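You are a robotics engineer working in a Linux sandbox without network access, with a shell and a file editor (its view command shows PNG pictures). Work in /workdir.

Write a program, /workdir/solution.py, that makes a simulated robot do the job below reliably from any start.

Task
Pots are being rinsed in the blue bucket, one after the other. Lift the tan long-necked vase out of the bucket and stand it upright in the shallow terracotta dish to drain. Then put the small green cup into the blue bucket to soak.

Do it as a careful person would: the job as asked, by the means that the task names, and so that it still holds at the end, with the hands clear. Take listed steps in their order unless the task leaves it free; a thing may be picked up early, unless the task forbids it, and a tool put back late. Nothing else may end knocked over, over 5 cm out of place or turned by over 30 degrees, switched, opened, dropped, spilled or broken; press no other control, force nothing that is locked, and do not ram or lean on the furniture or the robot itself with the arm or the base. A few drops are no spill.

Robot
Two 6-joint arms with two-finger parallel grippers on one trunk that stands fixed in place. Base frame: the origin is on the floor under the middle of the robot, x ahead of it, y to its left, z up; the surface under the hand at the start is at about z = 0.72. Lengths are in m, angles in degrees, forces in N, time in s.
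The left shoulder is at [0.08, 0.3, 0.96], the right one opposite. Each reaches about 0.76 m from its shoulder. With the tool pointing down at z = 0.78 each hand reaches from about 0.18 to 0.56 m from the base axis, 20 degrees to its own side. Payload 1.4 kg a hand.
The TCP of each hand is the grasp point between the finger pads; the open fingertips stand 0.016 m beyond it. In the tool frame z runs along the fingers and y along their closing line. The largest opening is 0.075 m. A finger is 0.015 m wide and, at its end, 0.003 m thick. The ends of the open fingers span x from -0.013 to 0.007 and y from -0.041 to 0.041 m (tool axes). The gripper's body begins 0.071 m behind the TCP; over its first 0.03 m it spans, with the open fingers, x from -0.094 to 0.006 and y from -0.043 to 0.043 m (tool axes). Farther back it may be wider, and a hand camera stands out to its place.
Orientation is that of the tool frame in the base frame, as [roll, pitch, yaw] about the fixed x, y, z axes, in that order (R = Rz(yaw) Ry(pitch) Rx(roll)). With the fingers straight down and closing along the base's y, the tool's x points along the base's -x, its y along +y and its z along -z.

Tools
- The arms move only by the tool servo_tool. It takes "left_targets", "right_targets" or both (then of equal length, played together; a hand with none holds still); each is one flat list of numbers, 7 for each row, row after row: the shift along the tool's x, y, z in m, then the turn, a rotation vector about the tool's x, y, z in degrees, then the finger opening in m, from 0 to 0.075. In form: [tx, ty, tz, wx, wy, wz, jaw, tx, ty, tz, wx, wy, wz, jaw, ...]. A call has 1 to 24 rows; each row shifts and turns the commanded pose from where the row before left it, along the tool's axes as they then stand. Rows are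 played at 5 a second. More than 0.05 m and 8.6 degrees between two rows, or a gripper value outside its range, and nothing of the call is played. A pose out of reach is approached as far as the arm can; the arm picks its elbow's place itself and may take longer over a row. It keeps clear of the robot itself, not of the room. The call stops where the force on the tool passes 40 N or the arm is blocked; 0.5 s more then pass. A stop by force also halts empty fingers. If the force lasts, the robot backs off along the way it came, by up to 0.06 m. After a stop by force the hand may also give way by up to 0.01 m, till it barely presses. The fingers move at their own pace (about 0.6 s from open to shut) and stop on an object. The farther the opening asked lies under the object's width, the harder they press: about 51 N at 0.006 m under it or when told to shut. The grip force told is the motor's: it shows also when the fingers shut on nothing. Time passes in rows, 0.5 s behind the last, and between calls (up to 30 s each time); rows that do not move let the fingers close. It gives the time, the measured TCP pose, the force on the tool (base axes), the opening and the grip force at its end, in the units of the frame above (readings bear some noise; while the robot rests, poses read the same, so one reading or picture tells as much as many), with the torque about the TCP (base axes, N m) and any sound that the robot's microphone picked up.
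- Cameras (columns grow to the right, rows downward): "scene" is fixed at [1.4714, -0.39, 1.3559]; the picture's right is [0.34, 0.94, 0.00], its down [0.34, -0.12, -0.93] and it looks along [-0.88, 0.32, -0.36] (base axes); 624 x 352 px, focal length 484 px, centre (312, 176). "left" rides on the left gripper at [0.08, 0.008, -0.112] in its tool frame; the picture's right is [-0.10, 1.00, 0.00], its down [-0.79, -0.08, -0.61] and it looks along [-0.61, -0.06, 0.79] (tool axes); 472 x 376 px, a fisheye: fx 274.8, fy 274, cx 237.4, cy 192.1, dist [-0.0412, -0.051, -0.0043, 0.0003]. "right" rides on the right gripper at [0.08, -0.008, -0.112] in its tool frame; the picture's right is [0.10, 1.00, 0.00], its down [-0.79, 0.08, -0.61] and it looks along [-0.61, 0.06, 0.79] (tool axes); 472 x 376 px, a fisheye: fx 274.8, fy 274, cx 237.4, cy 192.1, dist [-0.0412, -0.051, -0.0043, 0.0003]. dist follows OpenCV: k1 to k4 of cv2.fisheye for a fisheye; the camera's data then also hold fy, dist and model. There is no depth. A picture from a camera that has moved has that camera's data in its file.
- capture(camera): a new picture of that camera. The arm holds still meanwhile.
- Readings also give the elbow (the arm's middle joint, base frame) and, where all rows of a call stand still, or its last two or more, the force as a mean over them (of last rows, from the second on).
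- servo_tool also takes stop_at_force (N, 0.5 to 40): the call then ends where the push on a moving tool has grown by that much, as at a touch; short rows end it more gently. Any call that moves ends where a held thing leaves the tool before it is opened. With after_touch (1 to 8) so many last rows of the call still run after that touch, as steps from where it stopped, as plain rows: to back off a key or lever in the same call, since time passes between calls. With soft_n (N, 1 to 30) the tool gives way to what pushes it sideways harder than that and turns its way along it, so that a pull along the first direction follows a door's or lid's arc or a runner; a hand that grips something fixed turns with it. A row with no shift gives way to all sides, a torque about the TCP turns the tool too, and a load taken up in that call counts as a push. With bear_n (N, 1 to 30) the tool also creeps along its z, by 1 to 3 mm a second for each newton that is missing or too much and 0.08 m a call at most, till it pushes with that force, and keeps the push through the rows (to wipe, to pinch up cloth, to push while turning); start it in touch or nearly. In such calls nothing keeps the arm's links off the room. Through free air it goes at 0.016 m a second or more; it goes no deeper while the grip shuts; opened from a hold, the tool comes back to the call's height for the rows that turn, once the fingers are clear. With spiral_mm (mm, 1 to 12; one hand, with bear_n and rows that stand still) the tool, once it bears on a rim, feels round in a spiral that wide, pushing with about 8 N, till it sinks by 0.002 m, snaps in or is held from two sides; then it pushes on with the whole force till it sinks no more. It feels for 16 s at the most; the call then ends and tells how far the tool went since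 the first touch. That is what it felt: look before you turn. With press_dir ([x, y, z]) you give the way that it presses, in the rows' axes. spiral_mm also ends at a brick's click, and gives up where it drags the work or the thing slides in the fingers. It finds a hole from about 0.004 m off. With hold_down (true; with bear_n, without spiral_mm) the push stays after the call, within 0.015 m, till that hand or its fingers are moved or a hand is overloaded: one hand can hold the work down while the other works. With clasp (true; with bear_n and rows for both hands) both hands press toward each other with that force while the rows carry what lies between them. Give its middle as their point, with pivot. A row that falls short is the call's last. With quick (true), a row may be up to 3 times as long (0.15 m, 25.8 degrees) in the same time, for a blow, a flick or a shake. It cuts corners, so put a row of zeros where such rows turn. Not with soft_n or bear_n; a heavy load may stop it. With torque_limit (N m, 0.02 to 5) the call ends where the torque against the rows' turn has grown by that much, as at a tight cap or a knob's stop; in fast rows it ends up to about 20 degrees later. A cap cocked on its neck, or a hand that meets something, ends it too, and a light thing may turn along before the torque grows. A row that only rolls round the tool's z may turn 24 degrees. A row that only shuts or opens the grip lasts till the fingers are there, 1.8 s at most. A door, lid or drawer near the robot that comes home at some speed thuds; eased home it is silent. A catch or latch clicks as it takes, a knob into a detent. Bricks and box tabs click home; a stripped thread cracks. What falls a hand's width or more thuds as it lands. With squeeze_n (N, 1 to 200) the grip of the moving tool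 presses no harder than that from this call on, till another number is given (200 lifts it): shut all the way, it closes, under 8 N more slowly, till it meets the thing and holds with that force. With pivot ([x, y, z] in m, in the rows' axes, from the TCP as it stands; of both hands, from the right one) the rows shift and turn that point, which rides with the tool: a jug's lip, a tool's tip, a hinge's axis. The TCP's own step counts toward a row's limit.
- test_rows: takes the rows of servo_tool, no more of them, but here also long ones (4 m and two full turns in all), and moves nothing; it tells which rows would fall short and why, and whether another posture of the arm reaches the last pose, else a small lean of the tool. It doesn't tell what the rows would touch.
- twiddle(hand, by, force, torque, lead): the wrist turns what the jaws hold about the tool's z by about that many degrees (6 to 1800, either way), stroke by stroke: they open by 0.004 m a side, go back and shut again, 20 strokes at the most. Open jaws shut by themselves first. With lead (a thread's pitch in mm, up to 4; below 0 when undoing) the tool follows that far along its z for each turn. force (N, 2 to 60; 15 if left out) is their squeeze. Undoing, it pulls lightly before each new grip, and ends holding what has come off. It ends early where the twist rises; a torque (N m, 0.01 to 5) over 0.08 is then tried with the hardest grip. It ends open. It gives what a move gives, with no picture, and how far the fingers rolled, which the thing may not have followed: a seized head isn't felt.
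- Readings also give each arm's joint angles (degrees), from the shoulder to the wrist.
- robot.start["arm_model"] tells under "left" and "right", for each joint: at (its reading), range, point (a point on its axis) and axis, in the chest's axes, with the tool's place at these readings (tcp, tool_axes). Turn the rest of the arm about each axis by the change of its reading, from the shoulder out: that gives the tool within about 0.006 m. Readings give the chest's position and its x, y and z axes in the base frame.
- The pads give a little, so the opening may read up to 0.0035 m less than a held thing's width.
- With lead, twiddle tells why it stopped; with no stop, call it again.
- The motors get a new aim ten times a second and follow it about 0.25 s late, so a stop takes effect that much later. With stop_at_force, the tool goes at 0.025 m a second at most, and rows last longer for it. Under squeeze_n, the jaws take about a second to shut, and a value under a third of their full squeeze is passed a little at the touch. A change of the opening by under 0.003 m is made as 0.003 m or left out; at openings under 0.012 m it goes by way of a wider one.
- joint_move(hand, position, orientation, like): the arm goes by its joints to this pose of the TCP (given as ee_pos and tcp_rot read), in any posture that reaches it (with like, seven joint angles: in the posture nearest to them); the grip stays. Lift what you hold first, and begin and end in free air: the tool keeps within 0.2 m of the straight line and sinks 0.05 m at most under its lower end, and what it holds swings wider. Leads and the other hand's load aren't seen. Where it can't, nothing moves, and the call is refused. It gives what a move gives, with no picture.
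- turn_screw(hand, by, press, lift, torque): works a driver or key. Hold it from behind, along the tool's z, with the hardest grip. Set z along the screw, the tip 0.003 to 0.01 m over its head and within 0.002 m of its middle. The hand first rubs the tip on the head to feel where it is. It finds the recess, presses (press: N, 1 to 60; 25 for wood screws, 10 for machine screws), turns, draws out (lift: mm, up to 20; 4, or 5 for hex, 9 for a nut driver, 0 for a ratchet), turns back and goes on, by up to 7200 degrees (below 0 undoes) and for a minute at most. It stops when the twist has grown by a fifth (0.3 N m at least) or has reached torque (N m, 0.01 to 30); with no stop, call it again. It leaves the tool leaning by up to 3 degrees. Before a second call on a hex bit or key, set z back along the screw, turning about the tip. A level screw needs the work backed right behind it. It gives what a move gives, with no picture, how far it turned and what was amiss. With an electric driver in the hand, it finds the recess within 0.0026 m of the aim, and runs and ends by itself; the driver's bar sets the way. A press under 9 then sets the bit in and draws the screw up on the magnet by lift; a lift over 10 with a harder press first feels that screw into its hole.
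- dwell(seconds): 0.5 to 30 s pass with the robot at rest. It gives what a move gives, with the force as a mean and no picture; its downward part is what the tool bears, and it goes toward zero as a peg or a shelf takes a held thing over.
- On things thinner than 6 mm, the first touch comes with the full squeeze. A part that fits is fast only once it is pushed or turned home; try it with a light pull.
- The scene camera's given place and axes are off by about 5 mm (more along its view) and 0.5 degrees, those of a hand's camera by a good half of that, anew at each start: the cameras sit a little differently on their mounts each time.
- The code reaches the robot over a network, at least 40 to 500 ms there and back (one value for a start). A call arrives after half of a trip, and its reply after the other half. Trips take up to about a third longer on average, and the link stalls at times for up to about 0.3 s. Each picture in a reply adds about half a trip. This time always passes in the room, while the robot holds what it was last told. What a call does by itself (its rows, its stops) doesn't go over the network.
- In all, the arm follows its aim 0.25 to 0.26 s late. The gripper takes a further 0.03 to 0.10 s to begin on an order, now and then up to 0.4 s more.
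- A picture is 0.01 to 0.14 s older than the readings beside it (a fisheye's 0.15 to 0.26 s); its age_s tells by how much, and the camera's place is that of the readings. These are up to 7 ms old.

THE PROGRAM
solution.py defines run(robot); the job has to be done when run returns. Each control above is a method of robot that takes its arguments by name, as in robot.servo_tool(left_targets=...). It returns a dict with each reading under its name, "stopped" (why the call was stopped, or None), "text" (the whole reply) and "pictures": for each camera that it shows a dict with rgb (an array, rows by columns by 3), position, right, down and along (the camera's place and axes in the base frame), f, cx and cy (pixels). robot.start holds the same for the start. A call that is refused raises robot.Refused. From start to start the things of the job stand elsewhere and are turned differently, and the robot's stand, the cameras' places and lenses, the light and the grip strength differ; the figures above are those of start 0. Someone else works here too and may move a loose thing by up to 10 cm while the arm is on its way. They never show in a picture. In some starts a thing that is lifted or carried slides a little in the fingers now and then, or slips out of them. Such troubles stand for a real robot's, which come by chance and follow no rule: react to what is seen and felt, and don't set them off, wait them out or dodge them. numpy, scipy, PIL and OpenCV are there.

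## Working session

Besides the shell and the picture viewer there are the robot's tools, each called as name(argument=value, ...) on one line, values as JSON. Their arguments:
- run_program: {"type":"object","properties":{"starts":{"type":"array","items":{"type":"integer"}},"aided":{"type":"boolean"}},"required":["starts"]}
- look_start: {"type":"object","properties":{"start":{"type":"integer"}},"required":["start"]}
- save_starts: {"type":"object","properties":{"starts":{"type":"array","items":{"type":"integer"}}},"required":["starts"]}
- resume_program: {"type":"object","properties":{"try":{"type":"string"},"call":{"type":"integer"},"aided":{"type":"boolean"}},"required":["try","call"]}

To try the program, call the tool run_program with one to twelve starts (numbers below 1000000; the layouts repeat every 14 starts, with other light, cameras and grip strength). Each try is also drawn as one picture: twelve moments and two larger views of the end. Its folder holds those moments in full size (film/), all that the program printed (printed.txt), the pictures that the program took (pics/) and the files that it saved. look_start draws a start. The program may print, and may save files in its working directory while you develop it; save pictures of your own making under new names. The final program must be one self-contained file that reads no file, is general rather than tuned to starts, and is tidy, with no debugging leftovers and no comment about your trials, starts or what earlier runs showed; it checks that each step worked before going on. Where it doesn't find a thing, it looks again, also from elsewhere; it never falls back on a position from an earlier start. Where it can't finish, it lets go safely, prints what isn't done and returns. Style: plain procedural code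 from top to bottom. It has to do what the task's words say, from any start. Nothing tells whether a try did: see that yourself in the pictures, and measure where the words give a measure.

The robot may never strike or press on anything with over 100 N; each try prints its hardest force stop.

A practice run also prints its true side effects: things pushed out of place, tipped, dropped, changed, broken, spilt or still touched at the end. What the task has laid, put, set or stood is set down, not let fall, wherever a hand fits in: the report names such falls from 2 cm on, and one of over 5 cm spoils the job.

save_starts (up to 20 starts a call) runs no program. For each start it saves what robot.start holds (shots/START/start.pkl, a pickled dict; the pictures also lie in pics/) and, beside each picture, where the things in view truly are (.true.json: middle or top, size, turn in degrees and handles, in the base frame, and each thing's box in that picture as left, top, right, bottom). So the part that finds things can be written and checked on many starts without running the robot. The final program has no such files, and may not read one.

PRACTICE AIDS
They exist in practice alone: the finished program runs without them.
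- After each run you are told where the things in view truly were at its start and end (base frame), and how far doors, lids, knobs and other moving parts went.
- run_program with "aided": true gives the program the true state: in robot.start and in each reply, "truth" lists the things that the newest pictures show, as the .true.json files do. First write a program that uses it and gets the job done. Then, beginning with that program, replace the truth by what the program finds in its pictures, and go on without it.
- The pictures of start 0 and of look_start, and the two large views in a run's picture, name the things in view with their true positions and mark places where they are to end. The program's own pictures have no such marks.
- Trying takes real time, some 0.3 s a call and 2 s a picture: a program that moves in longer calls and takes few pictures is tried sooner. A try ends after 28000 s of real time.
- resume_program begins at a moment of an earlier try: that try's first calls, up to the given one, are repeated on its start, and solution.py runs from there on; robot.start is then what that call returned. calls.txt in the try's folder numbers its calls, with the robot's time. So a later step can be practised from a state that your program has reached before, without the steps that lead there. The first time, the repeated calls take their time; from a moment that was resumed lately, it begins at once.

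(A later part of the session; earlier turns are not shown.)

```bash
cd /workdir && cp dev/main_v8.py solution.py; for d in runs/063*; do echo "== $d"; grep -E "^##|close_in None|Error" $d/trace.txt | sed 's/## //; s/  */ /g' | tr '\n' ';' | cut -c1-1300; echo; done
```

```text
== runs/063_start85
grip vase True o37.2 off -2 tilt 2>2 moved 0 tub 0;drop vase tub 16;grip vase True o35.3 off -2 tilt 28>28 moved 1 tub 0;grip vase True o35.0 off 2 tilt 28>27 moved 1 tub 0;grip vase True o36.9 off 1 tilt 6>3 moved 5 tub 0;lift vase True tub 4;plan cup 0.641 -0.112 d0.611 t0 db0.227: yaw-0 tilt40 stand over55;grip cup True o48.6 off 0 tilt 0>0 moved 1 tub 0;drop cup;plan cup 0.858 -0.268 d0.799 t88 db0.494: none;

== runs/063_start87
grip vase True o37.8 off -2 tilt 2>3 moved 4 tub 0;drop vase tub 10;grip vase True o35.5 off 2 tilt 27>28 moved 1 tub 0; => close_in None;grip vase True o36.5 off -0 tilt 8>8 moved 0 tub 0;lift vase True tub 0;plan cup 0.651 -0.124 d0.617 t0 db0.216: yaw+2 tilt43 stand over55; => close_in None;plan cup 0.574 -0.088 d0.556 t0 db0.161: yaw+12 tilt40 stand over55;grip cup True o48.2 off 0 tilt 0>0 moved 1 tub 0;drop cup;plan cup 0.607 -0.115 d0.578 t0 db0.193: yaw+12 tilt40 stand over55;grip cup True o48.3 off 0 tilt 0>0 moved 3 tub 0;drop cup;plan cup 0.606 -0.089 d0.586 t0 db0.167: yaw+2 tilt40 stand over55;grip cup True o48.2 off 0 tilt 0>0 moved 0 tub 0;lost;plan cup 0.594 -0.094 d0.573 t0 db0.169: yaw+31 tilt40 stand over55;grip cup True o47.0 off 0 tilt 0>0 moved 1 tub 0;drop cup;plan cup 0.596 -0.138 d0.560 t0 db0.213: yaw-28 tilt40 stand over55;grip cup True o47.8 off 0 tilt 0>0 moved 1 tub 0;lift cup True tub 0;lower short -1 cup z 0.726;

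== runs/063_start88
grip vase True o37.7 off -2 tilt 2>2 moved 2 tub 0;drop vase tub 24;grip vase True o34.0 off -1 tilt 28>28 moved 1 tub 0;grip vase True o36.4 off -0 tilt 7>4 moved 4 tub 0;lift vase False tub 7;grip vase True o34.3 off -4 tilt 28>28 moved 1 tub 0; => close_in None;grip vase True o37.7 off 0 tilt 1>1 moved 1 tub 0;lift vase True tub 0;plan cup 0.689 -0.122 d0.654 t0 db0.196: yaw+0 tilt46 stand over55;grip cup True o49.0 off 0 tilt 0>0 moved 0 tub 0;drop cup;plan cup 0.735 -0.243 d0.677 t0 db0.320: yaw+0 tilt52 stand over55;grip cup True o47.9 off 0 tilt 0>0 moved 0 tub 0;drop cup;plan cup 0.567 -0.176 d0.522 t88 db0.202: yaw+10 tilt20 roll10 over4;grip cup True o45.9 off 0 tilt 88>88 moved 1 tub 0;drop cup;plan cup 0.686 -0.144 d0.645 t88 db0.211: yaw-11 tilt43 roll29 over7;grip cup True o46.6 off 0 tilt 88>87 moved 4 tub 0;lift cup True tub 0;lower short -3 cup z 0.746;

== runs/063_start89
grip vase True o37.1 off -1 tilt 2>2 moved 1 tub 0;drop vase tub 24;grip vase True o34.7 off -4 tilt 28>27 moved 2 tub 0;grip vase True o36.7 off -2 tilt 1>1 moved 5 tub 0;lift vase True tub 0;plan cup 0.603 -0.163 d0.560 t0 db0.150: yaw+51 tilt40 stand over55;grip cup True o48.4 off 0 tilt 0>0 moved 1 tub 0;drop cup;plan cup 0.556 -0.194 d0.507 t0 db0.127: yaw+60 tilt40 stand over55; => close_in None;plan cup 0.491 -0.230 d0.437 t0 db0.124: yaw+60 tilt40 stand over55;grip cup True o47.6 off 0 tilt 0>0 moved 1 tub 0;drop cup;plan cup 0.583 -0.150 d0.544 t0 db0.128: yaw+61 tilt41 stand over55;grip cup True o47.6 off 0 tilt 0>0 moved 1 tub 0;drop cup;plan cup 0.609 -0.254 d0.551 t5 db0.206: yaw-8 tilt40 stand over55;grip cup True o48.8 off 0 tilt 5>4 moved 3 tub 0;lift cup True tub 0;lower short 3 cup z 0.725;

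== runs/063_start90
grip vase True o37.8 off -2 tilt 2>2 moved 3 tub 0;drop vase tub 31;grip vase True o34.7 off 1 tilt 29>29 moved 0 tub 0;grip vase True o38.2 off 0 tilt 3>3 moved 4 tub 0;lift vase False tub 12;grip vase True o34.7 off -1 tilt 14>11 moved 3 tub 0; => close_in None;grip vase True o36.7 off -6 tilt 3>3 moved 4 tub 0;lift vase False tub 39;grip vase True o34.9 off 4 tilt 29>27 moved 2 tub 0; => close_in None;grip vase True o37.3 off 0 tilt 0>0 moved 0 tub 0;lift vase True tub 1;plan cup 0.604 -0.227 d0.549 t0 db0.270: yaw-0 tilt40 stand over55;grip cup True o47.5 off 0 tilt 0>0 moved 1 tub 0;drop cup;plan cup 0.630 -0.156 d0.588 t88 db0.217: yaw-12 tilt32 ENDS over8;grip cup True o61.6 off 0 tilt 88>89 moved 3 tub 0;drop cup;plan cup 0.609 -0.321 d0.549 t89 db0.361: yaw+38 tilt20 roll-32 over4; => close_in None;plan cup 0.609 -0.321 d0.549 t89 db0.361: yaw+33 tilt20 roll-35 over5;grip cup True o46.4 off 0 tilt 89>88 moved 1 tub 0;drop cup;

== runs/063_start91
grip vase True o37.2 off -1 tilt 2>3 moved 3 tub 0;drop vase tub 6;grip vase True o34.0 off -4 tilt 27>27 moved 1 tub 0;grip vase True o37.2 off -1 tilt 1>1 moved 1 tub 0;lift vase True tub 1;plan cup 0.563 -0.106 d0.539 t0 db0.220: yaw+0 tilt40 stand over55; => close_in None;plan cup 0.485 -0.074 d0.481 t0 db0.139: yaw+61 tilt40 stand over55;grip cup True o48.2 off 0 tilt 0>0 moved 1 tub 0;drop cup;plan cup 0.463 -0.153 d0.429 t0 db0.193: yaw+11 tilt40 stand over55;grip cup True o48.0 off 0 tilt 0>0 moved 3 tub 0;drop cup;plan cup 0.570 -0.075 d0.557 t0 db0.209: yaw-9 tilt40 stand over55;grip cup True o48.0 off 0 tilt 0>0 moved 1 tub 0;drop cup;plan cup 0.521 -0.021 d0.539 t88 db0.142: yaw-24 tilt20 roll88 over10;grip cup True o46.8 off 0 tilt 88>88 moved 6 tub 0;lift cup False tub 0;plan cup 0.575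 0.037 d0.615 t88 db0.189: yaw+43 tilt50 roll-23 over4;grip cup True o49.2 off 0 tilt 88>88 moved 12 tub 0;lift cup True tub 0;lower short 1 cup z 0.747;

== runs/063_start92
grip vase True o38.2 off -1 tilt 2>3 moved 4 tub 0;drop vase tub 38;grip vase True o35.0 off -0 tilt 16>16 moved 1 tub 0;grip vase True o39.2 off 0 tilt 2>2 moved 2 tub 0;lift vase True tub 0;plan cup 0.680 -0.141 d0.640 t0 db0.252: yaw+0 tilt45 stand over55; => close_in None;plan cup 0.622 -0.160 d0.579 t0 db0.219: yaw+0 tilt40 stand over55;grip cup True o48.9 off 0 tilt 0>2 moved 2 tub 0;drop cup;plan cup 0.675 -0.129 d0.638 t0 db0.241: yaw+10 tilt42 stand over55;grip cup True o47.7 off 0 tilt 0>0 moved 1 tub 0;drop cup;plan cup 0.631 -0.174 d0.585 t0 db0.235: yaw-20 tilt40 stand over55;grip cup True o47.9 off 0 tilt 0>0 moved 0 tub 0;drop cup;plan cup 0.649 -0.218 d0.595 t5 db0.280: yaw+29 tilt40 stand over55;grip cup True o47.7 off 0 tilt 5>6 moved 1 tub 0;lift cup True tub 0;lower short -4 cup z 0.727;

== runs/063_start93
grip vase True o37.7 off -1 tilt 2>3 moved 2 tub 0;drop vase tub 42;grip vase True o35.1 off 0 tilt 15>13 moved 0 tub 0; => close_in None;grip vase True o37.7 off 4 tilt 1>1 moved 3 tub 0;lift vase True tub 0;plan cup 0.612 -0.182 d0.564 t0 db0.233: yaw-1 tilt40 stand over55;grip cup True o48.4 off 0 tilt 0>0 moved 1 tub 0;drop cup;plan cup 0.520 -0.108 d0.499 t88 db0.121: yaw-3 tilt20 roll45 over6;grip cup True o46.3 off 0 tilt 88>88 moved 2 tub 0;drop cup;

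== runs/063_start94
grip vase True o36.8 off -1 tilt 2>3 moved 2 tub 0;drop vase tub 26;grip vase True o35.4 off -2 tilt 18>18 moved 1 tub 0;grip vase True o37.6 off 4 tilt 2>2 moved 1 tub 0;lift vase True tub 2;plan cup 0.564 -0.145 d0.527 t0 db0.163: yaw+40 tilt40 stand over55;grip cup True o47.4 off 0 tilt 0>0 moved 1 tub 0;drop cup;plan cup 0.645 -0.153 d0.603 t0 db0.237: yaw+1 tilt40 stand over55;grip cup True o48.4 off 0 tilt 0>0 moved 1 tub 0;drop cup;plan cup 0.685 -0.145 d0.644 t0 db0.270: yaw+10 tilt45 stand over55;grip cup True o47.6 off 0 tilt 0>0 moved 1 tub 0;drop cup;plan cup 0.749 -0.093 d0.719 t88 db0.318: none;plan cup 0.749 -0.093 d0.719 t88 db0.318: none;plan cup 0.749 -0.093 d0.719 t88 db0.318: none;plan cup 0.749 -0.093 d0.719 t88 db0.318: none;plan cup 0.749 -0.093 d0.719 t88 db0.318: none;plan cup 0.749 -0.093 d0.719 t88 db0.318: none;plan cup 0.749 -0.093 d0.719 t88 db0.318: none;

== runs/063_start95
grip vase True o36.8 off -1 tilt 2>3 moved 2 tub 0;drop vase tub 134;grip vase True o35.0 off 3 tilt 28>27 moved 1 tub 0; => close_in None;grip vase True o36.0 off -1 tilt 7>4 moved 3 tub 0;lift vase True tub 0;plan cup 0.568 -0.155 d0.528 t0 db0.163: yaw+9 tilt40 stand over55;grip cup True o47.6 off 0 tilt 0>0 moved 2 tub 0;drop cup;plan cup 0.616 -0.171 d0.571 t88 db0.183: yaw+23 tilt29 ENDS over8;grip cup True o61.2 off 0 tilt 88>88 moved 0 tub 0;drop cup;plan cup 0.518 -0.171 d0.476 t88 db0.189: yaw+44 tilt20 roll-35 over5;grip cup True o45.8 off 0 tilt 88>88 moved 3 tub 0;drop cup;plan cup 0.631 -0.196 d0.580 t89 db0.211: yaw-18 tilt22 roll62 over10;grip cup True o46.8 off 0 tilt 89>88 moved 3 tub 0;lift cup True tub 0;lower short 1 cup z 0.721;

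== runs/063_start97
grip vase True o36.6 off -1 tilt 2>2 moved 2 tub 0;drop vase tub 22;grip vase True o36.3 off 1 tilt 22>22 moved 0 tub 0;grip vase True o37.0 off 2 tilt 5>4 moved 1 tub 0;lift vase True tub 1;plan cup 0.618 -0.117 d0.587 t0 db0.136: yaw+60 tilt49 stand over55;grip cup True o48.1 off 0 tilt 0>0 moved 0 tub 0;drop cup;plan cup 0.573 -0.092 d0.554 t88 db0.087: none;plan cup 0.573 -0.092 d0.554 t88 db0.087: none;plan cup 0.573 -0.092 d0.554 t88 db0.087: none;plan cup 0.573 -0.092 d0.554 t88 db0.087: none;plan cup 0.573 -0.092 d0.554 t88 db0.087: none;plan cup 0.573 -0.092 d0.554 t88 db0.087: none;

== runs/063_start98
grip vase True o37.3 off -1 tilt 2>2 moved 1 tub 0;drop vase tub 9;grip vase True o35.5 off -0 tilt 27>27 moved 1 tub 0;grip vase True o37.8 off 3 tilt 2>2 moved 1 tub 0;lift vase True tub 1;plan cup 0.608 -0.140 d0.571 t0 db0.212: yaw+0 tilt40 stand over55;grip cup True o49.0 off 0 tilt 0>0 moved 1 tub 0;drop cup;plan cup 0.607 -0.076 d0.591 t0 db0.182: yaw+30 tilt40 stand over55;grip cup True o48.1 off 0 tilt 0>0 moved 4 tub 0;drop cup;
```

```bash
cd /workdir && wc -l dev/main.py && awk 'length>120 {print FILENAME": "FNR": "length}' dev/main.py && cat dev/main.py | sed -n 1,420p
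```

```text
896 dev/main.py
dev/main.py: 722: 121
dev/main.py: 726: 121
"""Stands the vase from the bucket in the dish, then sets the cup down in the bucket."""
import cv2
import numpy as np
from scipy.ndimage import maximum_filter
from scipy.spatial.transform import Rotation

UP = np.array([0.0, 0.0, 1.0])
TABLE = 0.72
CLEAR = 1.0         # at this height an empty hand passes over the things of the job
SAG = 0.03          # how far a loaded hand may hang under its command
GIVE = 0.75         # how far the hand gives way along its reach, for each unit that it sags
OPEN = 0.075
# One for each attempt: how far aside the hand then faces, to see things anew.
SWERVES = (0, 0, 15, -15, 25, -25, 0, 15, -15, 0)

# The things are all round. Each has an outline (radius, height over its foot), a colour (the hue, hue tolerance and
# least saturation of (log R/G, log B/G), taken against the table's) and a least share of its edge that must be seen.
BUCKET = {"outline": [(0.056, 0.0), (0.067, 0.125), (0.0695, 0.15)], "floor": 0.004,
          "colour": (139, 35, 0.18), "least_edge": 0.33}
DISH = {"outline": [(0.055, 0.0), (0.077, 0.016), (0.094, 0.035), (0.091, 0.04)], "floor": 0.007,
        "colour": (-46, 13, 0.22), "least_edge": 0.33}
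CUP = {"outline": [(0.0215, 0.0), (0.0248, 0.01), (0.0247, 0.059), (0.023, 0.062)],
       "colour": (-98, 12, 0.2), "least_edge": 0.33}
VASE = {"outline": [(0.034, 0.0), (0.0485, 0.02), (0.055, 0.042), (0.056, 0.072), (0.034, 0.096), (0.0215, 0.108),
                    (0.019, 0.12), (0.0186, 0.145), (0.0159, 0.175), (0.016, 0.198), (0.0192, 0.203), (0.018, 0.208)],
        "colour": (-49, 16, 0.18), "least_edge": 0.33}
NECK = {"outline": VASE["outline"][-5:], "part": True, "colour": VASE["colour"], "least_edge": 0.55}
UPPER_VASE = {"outline": VASE["outline"][3:], "part": True}
BELLY = 0.055       # height of the middle of the vase's belly
NECK_MIDDLE = 0.18  # height of the middle of what its neck shows over the bucket's rim
RIM_RADIUS, RIM_HEIGHT = BUCKET["outline"][-1]
CUP_HEIGHT = CUP["outline"][-1][1]
CARRY = RIM_HEIGHT + 0.03

# Corners of one finger (tool axes; y counts outward from its pad), of the gripper's body and of its camera.
FINGER = [(-0.008, 0, 0.018), (0.002, 0, 0.018), (0.002, 0.004, 0.018), (0.004, 0.04, -0.056), (0.006, 0, -0.066),
          (-0.07, 0, -0.066), (-0.07, 0.036, -0.066)]
BODY = [(x, y, z) for x in (-0.094, 0.008) for y in (-0.047, 0.047) for z in (-0.066, -0.16)]
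CAMERA = [(0.09, y, z) for y in (-0.03, 0.03) for z in (-0.095, -0.135)]

VASE_GRIP = 0.155   # height of the grip over the vase's foot: as low as the bucket lets the hand, for a long hold
MOST_LEAN = 10      # up to this lean the vase counts as upright
VASE_TILT = 60      # tilt of the fingers from straight down
CUP_GRIP = 0.055    # near the rim, so that the cup reaches the bucket's floor
CUP_TILT = 40       # at this tilt the fingers' bases and the camera's bracket let the hand deepest into the bucket
LYING_TILT = 20     # steep, so that the fingers get round the girth of a lying cup
CUP_AHEAD = 0.004   # how far the cup's axis lies ahead of the TCP
IN_BUCKET = 0.012   # how far the TCP lies beyond the bucket's axis, to make room for the gripper's body


# ---------------------------------------------------------------- geometry

def unit(v):
    return v / (np.linalg.norm(v, axis=-1, keepdims=True) + 1e-12)


def apart(a, b):
    """The level distance between two places."""
    return np.linalg.norm(a[:2] - b[:2])


def at_height(place, z):
    return np.array([place[0], place[1], z])


def angle_between(a, b):
    return np.degrees(np.arccos(np.clip(a @ b, -1, 1)))


def turn_between(a, b):
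    """The smallest rotation that takes direction a to direction b."""
    return Rotation.align_vectors([b], [a])[0].as_matrix()


def turned(direction, degrees):
    return Rotation.from_euler("z", degrees, degrees=True).apply(direction)


def attitude(ahead, tilt, roll=0):
    """Tool axes with the fingers tilted from straight down toward a level direction; unrolled, they close level."""
    along = ahead * np.sin(np.radians(tilt)) - UP * np.cos(np.radians(tilt))
    across = Rotation.from_rotvec(np.radians(roll) * along).apply(np.cross(UP, ahead))
    return np.column_stack([np.cross(across, along), across, along])


def roll_across(axis, ahead, tilt):
    """The roll at which the fingers close across an axis."""
    x, y, _ = axis @ attitude(ahead, tilt)
    return np.degrees(np.arctan(y / x))


def outward(arm, place, swerve=0):
    """The level direction from the arm's base to a place, turned aside by so many degrees."""
    return turned(unit(at_height(place - arm["base"], 0)), swerve)


def tilt_to_reach(arm, position, ahead, least, roll=0):
    """The least tilt, from the given one on, that gets the hand to a position; only far out is the elbow stretched."""
    for tilt in range(least, 81):
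        wrist = position + SAG * UP + attitude(ahead, tilt, roll) @ arm["wrist"]
        stretch = np.linalg.norm(wrist - arm["base"] - arm["shoulder_out"] * outward(arm, wrist)) / arm["length"]
        if stretch < np.interp(tilt, (40, 55), (0.95, 0.99)):
            break
    return tilt


# ---------------------------------------------------------------- seeing

def project(pic, points):
    c = (points - pic["position"]) @ pic["axes"].T
    rho = np.hypot(c[..., 0], c[..., 1]) + 1e-12
    angle = np.arctan2(rho, c[..., 2])
    if "dist" in pic:
        s = angle * np.polyval([*pic["dist"][::-1], 1.0], np.minimum(angle, 1.1) ** 2)
    else:
        s = np.tan(np.minimum(angle, 1.5))
    return np.stack([pic["cx"] + pic["f"] * s * c[..., 0] / rho - 0.5,
                     pic["cy"] + pic.get("fy", pic["f"]) * s * c[..., 1] / rho - 0.5], -1)


def sample(image, pixels):
    """An image's values at an (n, m, 2) array of pixels; zero outside it."""
    return cv2.remap(image, pixels.astype(np.float32), None, cv2.INTER_LINEAR)


def prepare(raw, white):
    """A picture with its chromaticity and a mask of the pixels that can be used."""
    pic = dict(raw, rgb=raw["rgb"].astype(np.float32), axes=np.array([raw["right"], raw["down"], raw["along"]]))
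    log = np.log(cv2.GaussianBlur(pic["rgb"], (0, 0), 0.7) + 6)
    pic["chroma"] = (log[..., 0] - log[..., 1]) + 1j * (log[..., 2] - log[..., 1]) - white
    pic["glare"] = np.clip((log[..., 0] - log[..., 0].max() + 0.15) / 0.05, 0, 1)
    pic["usable"] = np.ones(log.shape[:2], np.float32)
    # How far a thing's height (m) and axis (degrees) may seem off: a hand's camera is placed by a soft arm.
    pic["slack"] = (0.02, 3.0) if "dist" in pic else (0.002, 0.1)
    if "dist" in pic:
        rows, columns = np.indices(log.shape[:2])
        pic["usable"][np.hypot(columns - pic["cx"], rows - pic["cy"]) > 0.85 * pic["f"]] = 0
    return pic


def table_colour(pic):
    """The chromaticity of the bare table: it stands for the colour cast of the camera and the light."""
    xs, ys = np.meshgrid(np.arange(0.33, 0.7, 0.005), np.arange(-0.6, 0.6, 0.005))
    pixels = project(pic, np.stack([xs, ys, np.full_like(xs, TABLE)], -1))
    columns, rows = pixels[sample(pic["usable"], pixels) > 0.99].round().astype(int).T
    seen = pic["chroma"][rows, columns]
    for spread in (0.4, 0.12):
        seen = seen[np.abs(seen - np.median(seen.real) - 1j * np.median(seen.imag)) < spread]
    return seen.mean()


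def hide(pic, points):
    """Marks the pixels that the hull of these points covers as unusable."""
    pixels = np.clip(project(pic, points.reshape(-1, 3)), -2000, 2000)
    cv2.fillConvexPoly(pic["usable"], cv2.convexHull(pixels.round().astype(np.int32)), 0)


def gripper_parts(opening):
    """Points all through the gripper's body and its two fingers, in tool axes."""
    fingers = [(np.array(FINGER) + [0, opening / 2, 0]) * [1, side, 1] for side in (-1, 1)]
    return [np.linspace(part[:, None], part[None], 7).reshape(-1, 3) for part in [np.array(BODY)] + fingers]


def likeness(pic, thing):
    """For each pixel, from 0 to 1, how much it has the thing's colour."""
    hue, tolerance, least = thing["colour"]
    # Glare clips the red first, so that a pixel may be redder than it reads.
    lack = np.clip(pic["chroma"].imag / np.tan(np.radians(hue)) - pic["chroma"].real, 0, 0.3)
    colour = (pic["chroma"] + lack * pic["glare"]) * np.exp(-1j * np.radians(hue))
    in_hue = 1 / (1 + (np.degrees(np.angle(colour)) / tolerance) ** 6)
    return (in_hue * (0.5 + 0.5 * np.tanh((np.abs(colour) - least) / 0.05))).astype(np.float32)


def with_glare(pic, like):
    """Adds the glaring pixels that adjoin those of a thing, for glare may bleach its colour altogether."""
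    bleached = like * pic["glare"]
    for _ in range(20):
        bleached = np.minimum(cv2.dilate(bleached, None), pic["glare"])
    return np.maximum(like, bleached)


def surface(thing, foot, axis=UP, step=0.008, around=16, girth=1.0):
    """Points on the thing, as rings from its foot to its top."""
    corners = np.array(thing["outline"])
    rings = [np.linspace(a, b, int(np.linalg.norm(b - a) / step) + 1, endpoint=False)
             for a, b in zip(corners, corners[1:])]
    bottom = [] if thing.get("part") else [[(0.0, corners[0, 1])]]
    radius, height = np.vstack(bottom + rings + [corners[-1:], [(0.0, corners[-1, 1])]]).T
    circle = np.outer(girth * radius, np.exp(2j * np.pi * np.arange(around) / around))
    points = np.stack([circle.real, circle.imag, np.outer(height, np.ones(around))], -1)
    return points @ turn_between(UP, axis).T + foot


def contour(thing, foot, axis, eye):
    """Points on the thing's contour as the eye sees it, and the outward normals there."""
    grid = surface(thing, foot, axis, 0.003, 96)
    beside = np.roll(grid, -1, 1)
    normal = unit(np.cross(beside[1:] - grid[:-1], grid[1:] - beside[:-1]))
    facing = np.sum(normal * (eye - grid[:-1]), -1) > 0
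    on_ring = facing[1:] != facing[:-1]
    on_side = (facing != np.roll(facing, 1, 1)) & (np.linalg.norm(grid[1:] - grid[:-1], axis=-1) < 0.0031)
    a = np.vstack([grid[1:-1][on_ring], grid[:-1][on_side]])
    b = np.vstack([beside[1:-1][on_ring], grid[1:][on_side]])
    away = np.vstack([(normal[1:] + normal[:-1])[on_ring], normal[on_side]])
    normals = unit(np.cross(b - a, a - eye))
    return (a + b) / 2, normals * np.sign(np.sum(normals * away, -1, keepdims=True))


def edges(pic, like, points, normals, reach):
    """Seeks the edge along each normal; gives its offset (pixels), its sharpness, what is in view, a pixel's size."""
    pixel = 0.001 / (np.linalg.norm(project(pic, points + 0.001 * normals) - project(pic, points), axis=-1) + 1e-6)
    steps = np.arange(-reach - 4, reach + 4.1, 0.5)
    pixels = project(pic, points[:, None] + normals[:, None] * np.outer(pixel, steps)[..., None])
    values = np.lib.stride_tricks.sliding_window_view(sample(like, pixels), 17, 1)
    clear = np.lib.stride_tricks.sliding_window_view(sample(pic["usable"], pixels) > 0.99, 17, 1).all(-1)
    drop = (values[..., :8].mean(-1) - values[..., 9:].mean(-1)) * clear
    best = np.argmax(drop * (1 - 0.3 * np.abs(steps[8:-8]) / reach), 1)
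    each = np.arange(len(points))
    # The edge lies where the colour is halfway between that inside and that outside.
    rgb = sample(pic["rgb"], pixels)[each[:, None], best[:, None] + np.arange(17)]
    inner, outer = rgb[:, :4].mean(1, keepdims=True), rgb[:, -4:].mean(1, keepdims=True)
    share = np.sum((rgb - outer) * (inner - outer), -1) / (np.sum((inner - outer) ** 2, -1) + 1)
    offset = steps[best + 8] + 0.5 * np.clip(share[:, 4:-4], 0, 1).sum(1) - 2.25
    return offset, drop[each, best], clear[:, clear.shape[1] // 2], pixel


def fit(pic, like, thing, foot, axis):
    """Fits the thing's contour to a picture; gives its pose and how well edge and inside agree, or None."""
    middle = (thing["outline"][0][1] + thing["outline"][-1][1]) / 2
    centre = foot + middle * axis
    prior = np.array([0.03, 0.03, pic["slack"][0], *np.radians([pic["slack"][1], pic["slack"][1], 20])]) ** -2.0
    state = np.zeros(6)
    for reach in (10, 10, 7, 5, 4, 3, 3, 3):
        now = Rotation.from_rotvec(state[3:]).apply(axis)
        points, normals = contour(thing, centre + state[:3] - middle * now, now, pic["position"])
        if len(points) < 10:
            return None
        offset, sharp, clear, pixel = edges(pic, like, points, normals, reach)
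        slope = np.hstack([normals, np.cross(points - centre - state[:3], normals)]) / pixel[:, None]
        change = np.zeros(6)
        for _ in range(5):
            miss = offset - slope @ change
            weight = np.clip(2 * sharp - 0.4, 0, 1) / (1 + (miss / max(0.3 * reach, 1.3)) ** 2) ** 2 / 9
            stiffness = slope.T @ (slope * weight[:, None]) + np.diag(prior)
            change = np.linalg.solve(stiffness, slope.T @ (weight * offset) - prior * state)
        state += change
    now = Rotation.from_rotvec(state[3:]).apply(axis)
    foot = centre + state[:3] - middle * now
    body = project(pic, surface(thing, foot, now, girth=0.75))
    in_view = sample(pic["usable"], body)
    edge = np.sum((sharp > 0.3) & (np.abs(miss) < 1.5)) / max(clear.sum(), 0.3 * len(clear))
    fill = np.sum(sample(like, body) * in_view) / max(in_view.sum(), 0.3 * in_view.size)
    doubt = np.sqrt(np.trace(np.linalg.inv(stiffness)[:3, :3]))
    if edge < thing["least_edge"] or fill < max(0.4, 0.85 - edge) or doubt > 0.012:
        return None
    return {"foot": foot, "axis": now, "edge": edge, "fill": fill, "doubt": doubt}


def best_fit(fits):
    return max(filter(None, fits), key=lambda seen: seen["edge"] * seen["fill"], default=None)


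def sure(seen):
    return seen is not None and seen["edge"] > 0.8


def edge_match(pic, like, thing, foot, axis, shifts, width):
    """For each shift of the thing, how well its colour ends at its contour."""
    points, normals = (a[::3] for a in contour(thing, foot, axis, pic["position"]))
    inner, outer = (sample(like, project(pic, shifts[:, None] + points + side * width * normals)) for side in (-1, 1))
    return (inner - 1.5 * outer).mean(1)


def search(pic, like, thing, near, within, axis):
    """Fits the thing at the places that its colour fills best; gives the best fit, or None."""
    shown = like * pic["usable"]
    body = surface(thing, np.zeros(3), axis, 0.015, 10, 0.85).reshape(-1, 3)
    step = 0.004 if within < 0.06 else 0.01
    most_rise = round(pic["slack"][0] / step)
    if near is None:
        low, high = (0.2, -0.55, TABLE - surface(thing, np.zeros(3), axis)[..., 2].min()), (0.85, 0.6)
    else:
        low, high = near - [within, within, 0], near + within
    xs, ys = np.meshgrid(np.arange(low[0], high[0], step), np.arange(low[1], high[1], step))
    feet = np.stack([xs, ys, np.full_like(xs, low[2])], -1).reshape(-1, 3)
    pixels = project(pic, feet[:, None] + body)
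    score = sample(shown, pixels).mean(1) / np.maximum(sample(pic["usable"], pixels).mean(1), 0.3)
    peaks = np.flatnonzero((score == maximum_filter(score.reshape(xs.shape), 7).ravel()) & (score > 0.12))
    fits = []
    for peak in peaks[np.argsort(-score[peaks])][:4]:
        # A partly hidden thing fills many places equally well: its edge decides among them.
        shifts = feet[score > 0.08] - feet[peak]
        shifts = shifts[np.linalg.norm(shifts, axis=1) < 0.12]
        shifts = np.vstack([shifts + rise * step * UP for rise in range(-most_rise, most_rise + 1)])
        match = edge_match(pic, shown, thing, feet[peak], axis, shifts, 0.7 * step)
        fits.append(fit(pic, like, thing, feet[peak] + shifts[match.argmax()], axis))
    return best_fit(fits)


def find(pic, thing, near=None, within=0.16, axis=UP):
    """Searches a picture for the thing, near a place or all over the table; gives its fit, or None."""
    like = likeness(pic, thing)
    return best_fit(search(pic, mask, thing, near, within, axis) for mask in (like, with_glare(pic, like)))


def find_neck_in(pic, bucket):
    """Searches for the neck of the vase in the bucket: the wall keeps the belly in the middle, but lets it lean."""
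    like = with_glare(pic, likeness(pic, NECK)) * pic["usable"]
    belly = bucket["foot"] + (BUCKET["floor"] + BELLY) * bucket["axis"]
    leans = np.arange(-0.64, 0.65, 0.08)
    axes = [unit(np.array([x, y, 1])) for x in leans for y in leans if np.hypot(x, y) < 0.65]
    axes.sort(key=lambda axis: -edge_match(pic, like, NECK, belly - BELLY * axis, axis, np.zeros((1, 3)), 0.006)[0])
    neck = best_fit(find(pic, NECK, belly - BELLY * axis, 0.012, axis) for axis in axes[:3])
    if neck is None:
        return None
    axis = unit(neck["foot"] + NECK_MIDDLE * neck["axis"] - belly)
    return dict(neck, foot=neck["foot"] + NECK_MIDDLE * (neck["axis"] - axis), axis=axis)


def find_vase(pic, near=None):
    """Searches for the vase by its neck: in the bucket and, unless that is sure, wherever else it may stand."""
    bucket = find(pic, BUCKET, near)
    neck = bucket and find_neck_in(pic, bucket)
    vase = None if sure(neck) else find(pic, VASE, near)
    return best_fit([neck, vase and find(pic, NECK, vase["foot"], 0.04)])


def find_cup(pic):
    """Searches for the cup standing and, unless that is sure, lying on its side in any direction."""
    fits = [find(pic, CUP)]
    if not sure(fits[0]):
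        fits += [find(pic, CUP, axis=turned([1.0, 0.0, 0.0], degrees)) for degrees in range(0, 360, 24)]
    return best_fit(fits)


def midline(pic, arm):
    """How far aside the hand's camera shows the middle between the open fingers, which are mirror images about it."""
    step = 0.00025
    ys, zs = np.meshgrid(np.arange(-340, 341) * step, np.arange(-0.04, 0.014, 0.001))
    plane = np.stack([np.full_like(ys, 0.004), ys, zs], -1) @ arm["rotation"].T + arm["position"]
    flat = sample(np.log(pic["rgb"].sum(-1) + 20), project(pic, plane))
    slope = np.clip(flat[:, 4:] - flat[:, :-4], -0.3, 0.3) * (np.abs(ys[:, 2:-2]) > 0.027)
    return step / 2 * min(range(-48, 49), key=lambda shift: np.sum(slope * np.roll(slope[:, ::-1], shift, 1)))


def scene_picture(arm):
    return prepare(arm["robot"].capture(camera="scene")["pictures"]["scene"], arm["scene_white"])


def hand_picture(arm):
    """A picture from the hand's camera, with its known errors of place taken out and its own gripper masked."""
    pic = prepare(arm["robot"].capture(camera=arm["name"])["pictures"][arm["name"]], arm["white"])
    upright = arm["rotation"] @ arm["slant"].T @ arm["rotation"].T
    pic["position"] = arm["position"] + upright.T @ (pic["position"] - arm["position"])
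    pic["position"] -= arm["midline"] * arm["rotation"][:, 1]
    pic["axes"] = pic["axes"] @ upright
    for part in gripper_parts(arm["opening"]):
        hide(pic, part @ arm["rotation"].T + arm["position"])
    return pic


def level_by(arm, seen):
    """Takes a standing thing's axis for the true vertical and corrects the hand's reading; gives the thing's foot."""
    upright = turn_between(seen["axis"], UP)
    arm["slant"] = Rotation.from_matrix(arm["slant"] @ arm["rotation"].T @ upright @ arm["rotation"]).as_matrix()
    arm["rotation"] = upright @ arm["rotation"]
    return arm["position"] + upright @ (seen["foot"] - arm["position"])


# ---------------------------------------------------------------- moving
# A stance is the level direction that the hand faces, the least tilt of its fingers and, if any, their roll.

def take_readings(arm, reply):
    name = arm["name"]
    arm["position"] = np.array(reply[name + "_ee_pos"])
    arm["rotation"] = Rotation.from_euler("xyz", reply[name + "_tcp_rot"], degrees=True).as_matrix() @ arm["slant"]
    arm["opening"] = reply[name + "_opening"]


def play(arm, rows, **options):
    """Plays rows; tells whether they all ran."""
    for first in range(0, len(rows), 24):
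        targets = [float(value) for row in rows[first:first + 24] for value in (*row, arm["jaw"])]
        reply = arm["robot"].servo_tool(**{arm["name"] + "_targets": targets}, **options)
        take_readings(arm, reply)
        if reply["stopped"]:
            arm["aim"] = arm["position"], arm["rotation"] @ arm["slant"].T
            return False
    return True


def move(arm, position, stance, pace=0.04):
    """Shifts the command, by at most pace (m) a row, by what the hand lacks of a pose: so the sag is carried along."""
    start, start_rotation = arm["aim"]
    lack = attitude(stance[0], tilt_to_reach(arm, position, *stance), *stance[2:]) @ arm["rotation"].T
    arm["aim"] = position + lack @ (start - arm["position"]), lack @ start_rotation
    arm["stance"] = stance
    shift = start_rotation.T @ (arm["aim"][0] - start)
    turn = start_rotation.T @ Rotation.from_matrix(lack).as_rotvec()
    count = int(1.5 * max(np.linalg.norm(shift) / pace, np.linalg.norm(turn) / (3.2 * pace))) + 1
    share = np.linspace(0, 1, count + 1)
    share = share * share * (3 - 2 * share)
    rows = [[*Rotation.from_rotvec(-a * turn).apply(shift * (b - a)), *np.degrees(turn * (b - a))]
            for a, b in zip(share, share[1:])]
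    return play(arm, rows + [[0] * 6])


def settle(arm, position, stance, tolerance=0.004, pace=0.04):
    """Moves to a pose and corrects for friction and sag; it does not push on against something in the way."""
    corrected = 0
    for _ in range(5):
        if not move(arm, position, stance, pace):
            return
        miss = np.linalg.norm(position - arm["position"])
        corrected += miss
        if miss < tolerance or corrected > 0.05:
            return


def set_jaw(arm, opening):
```

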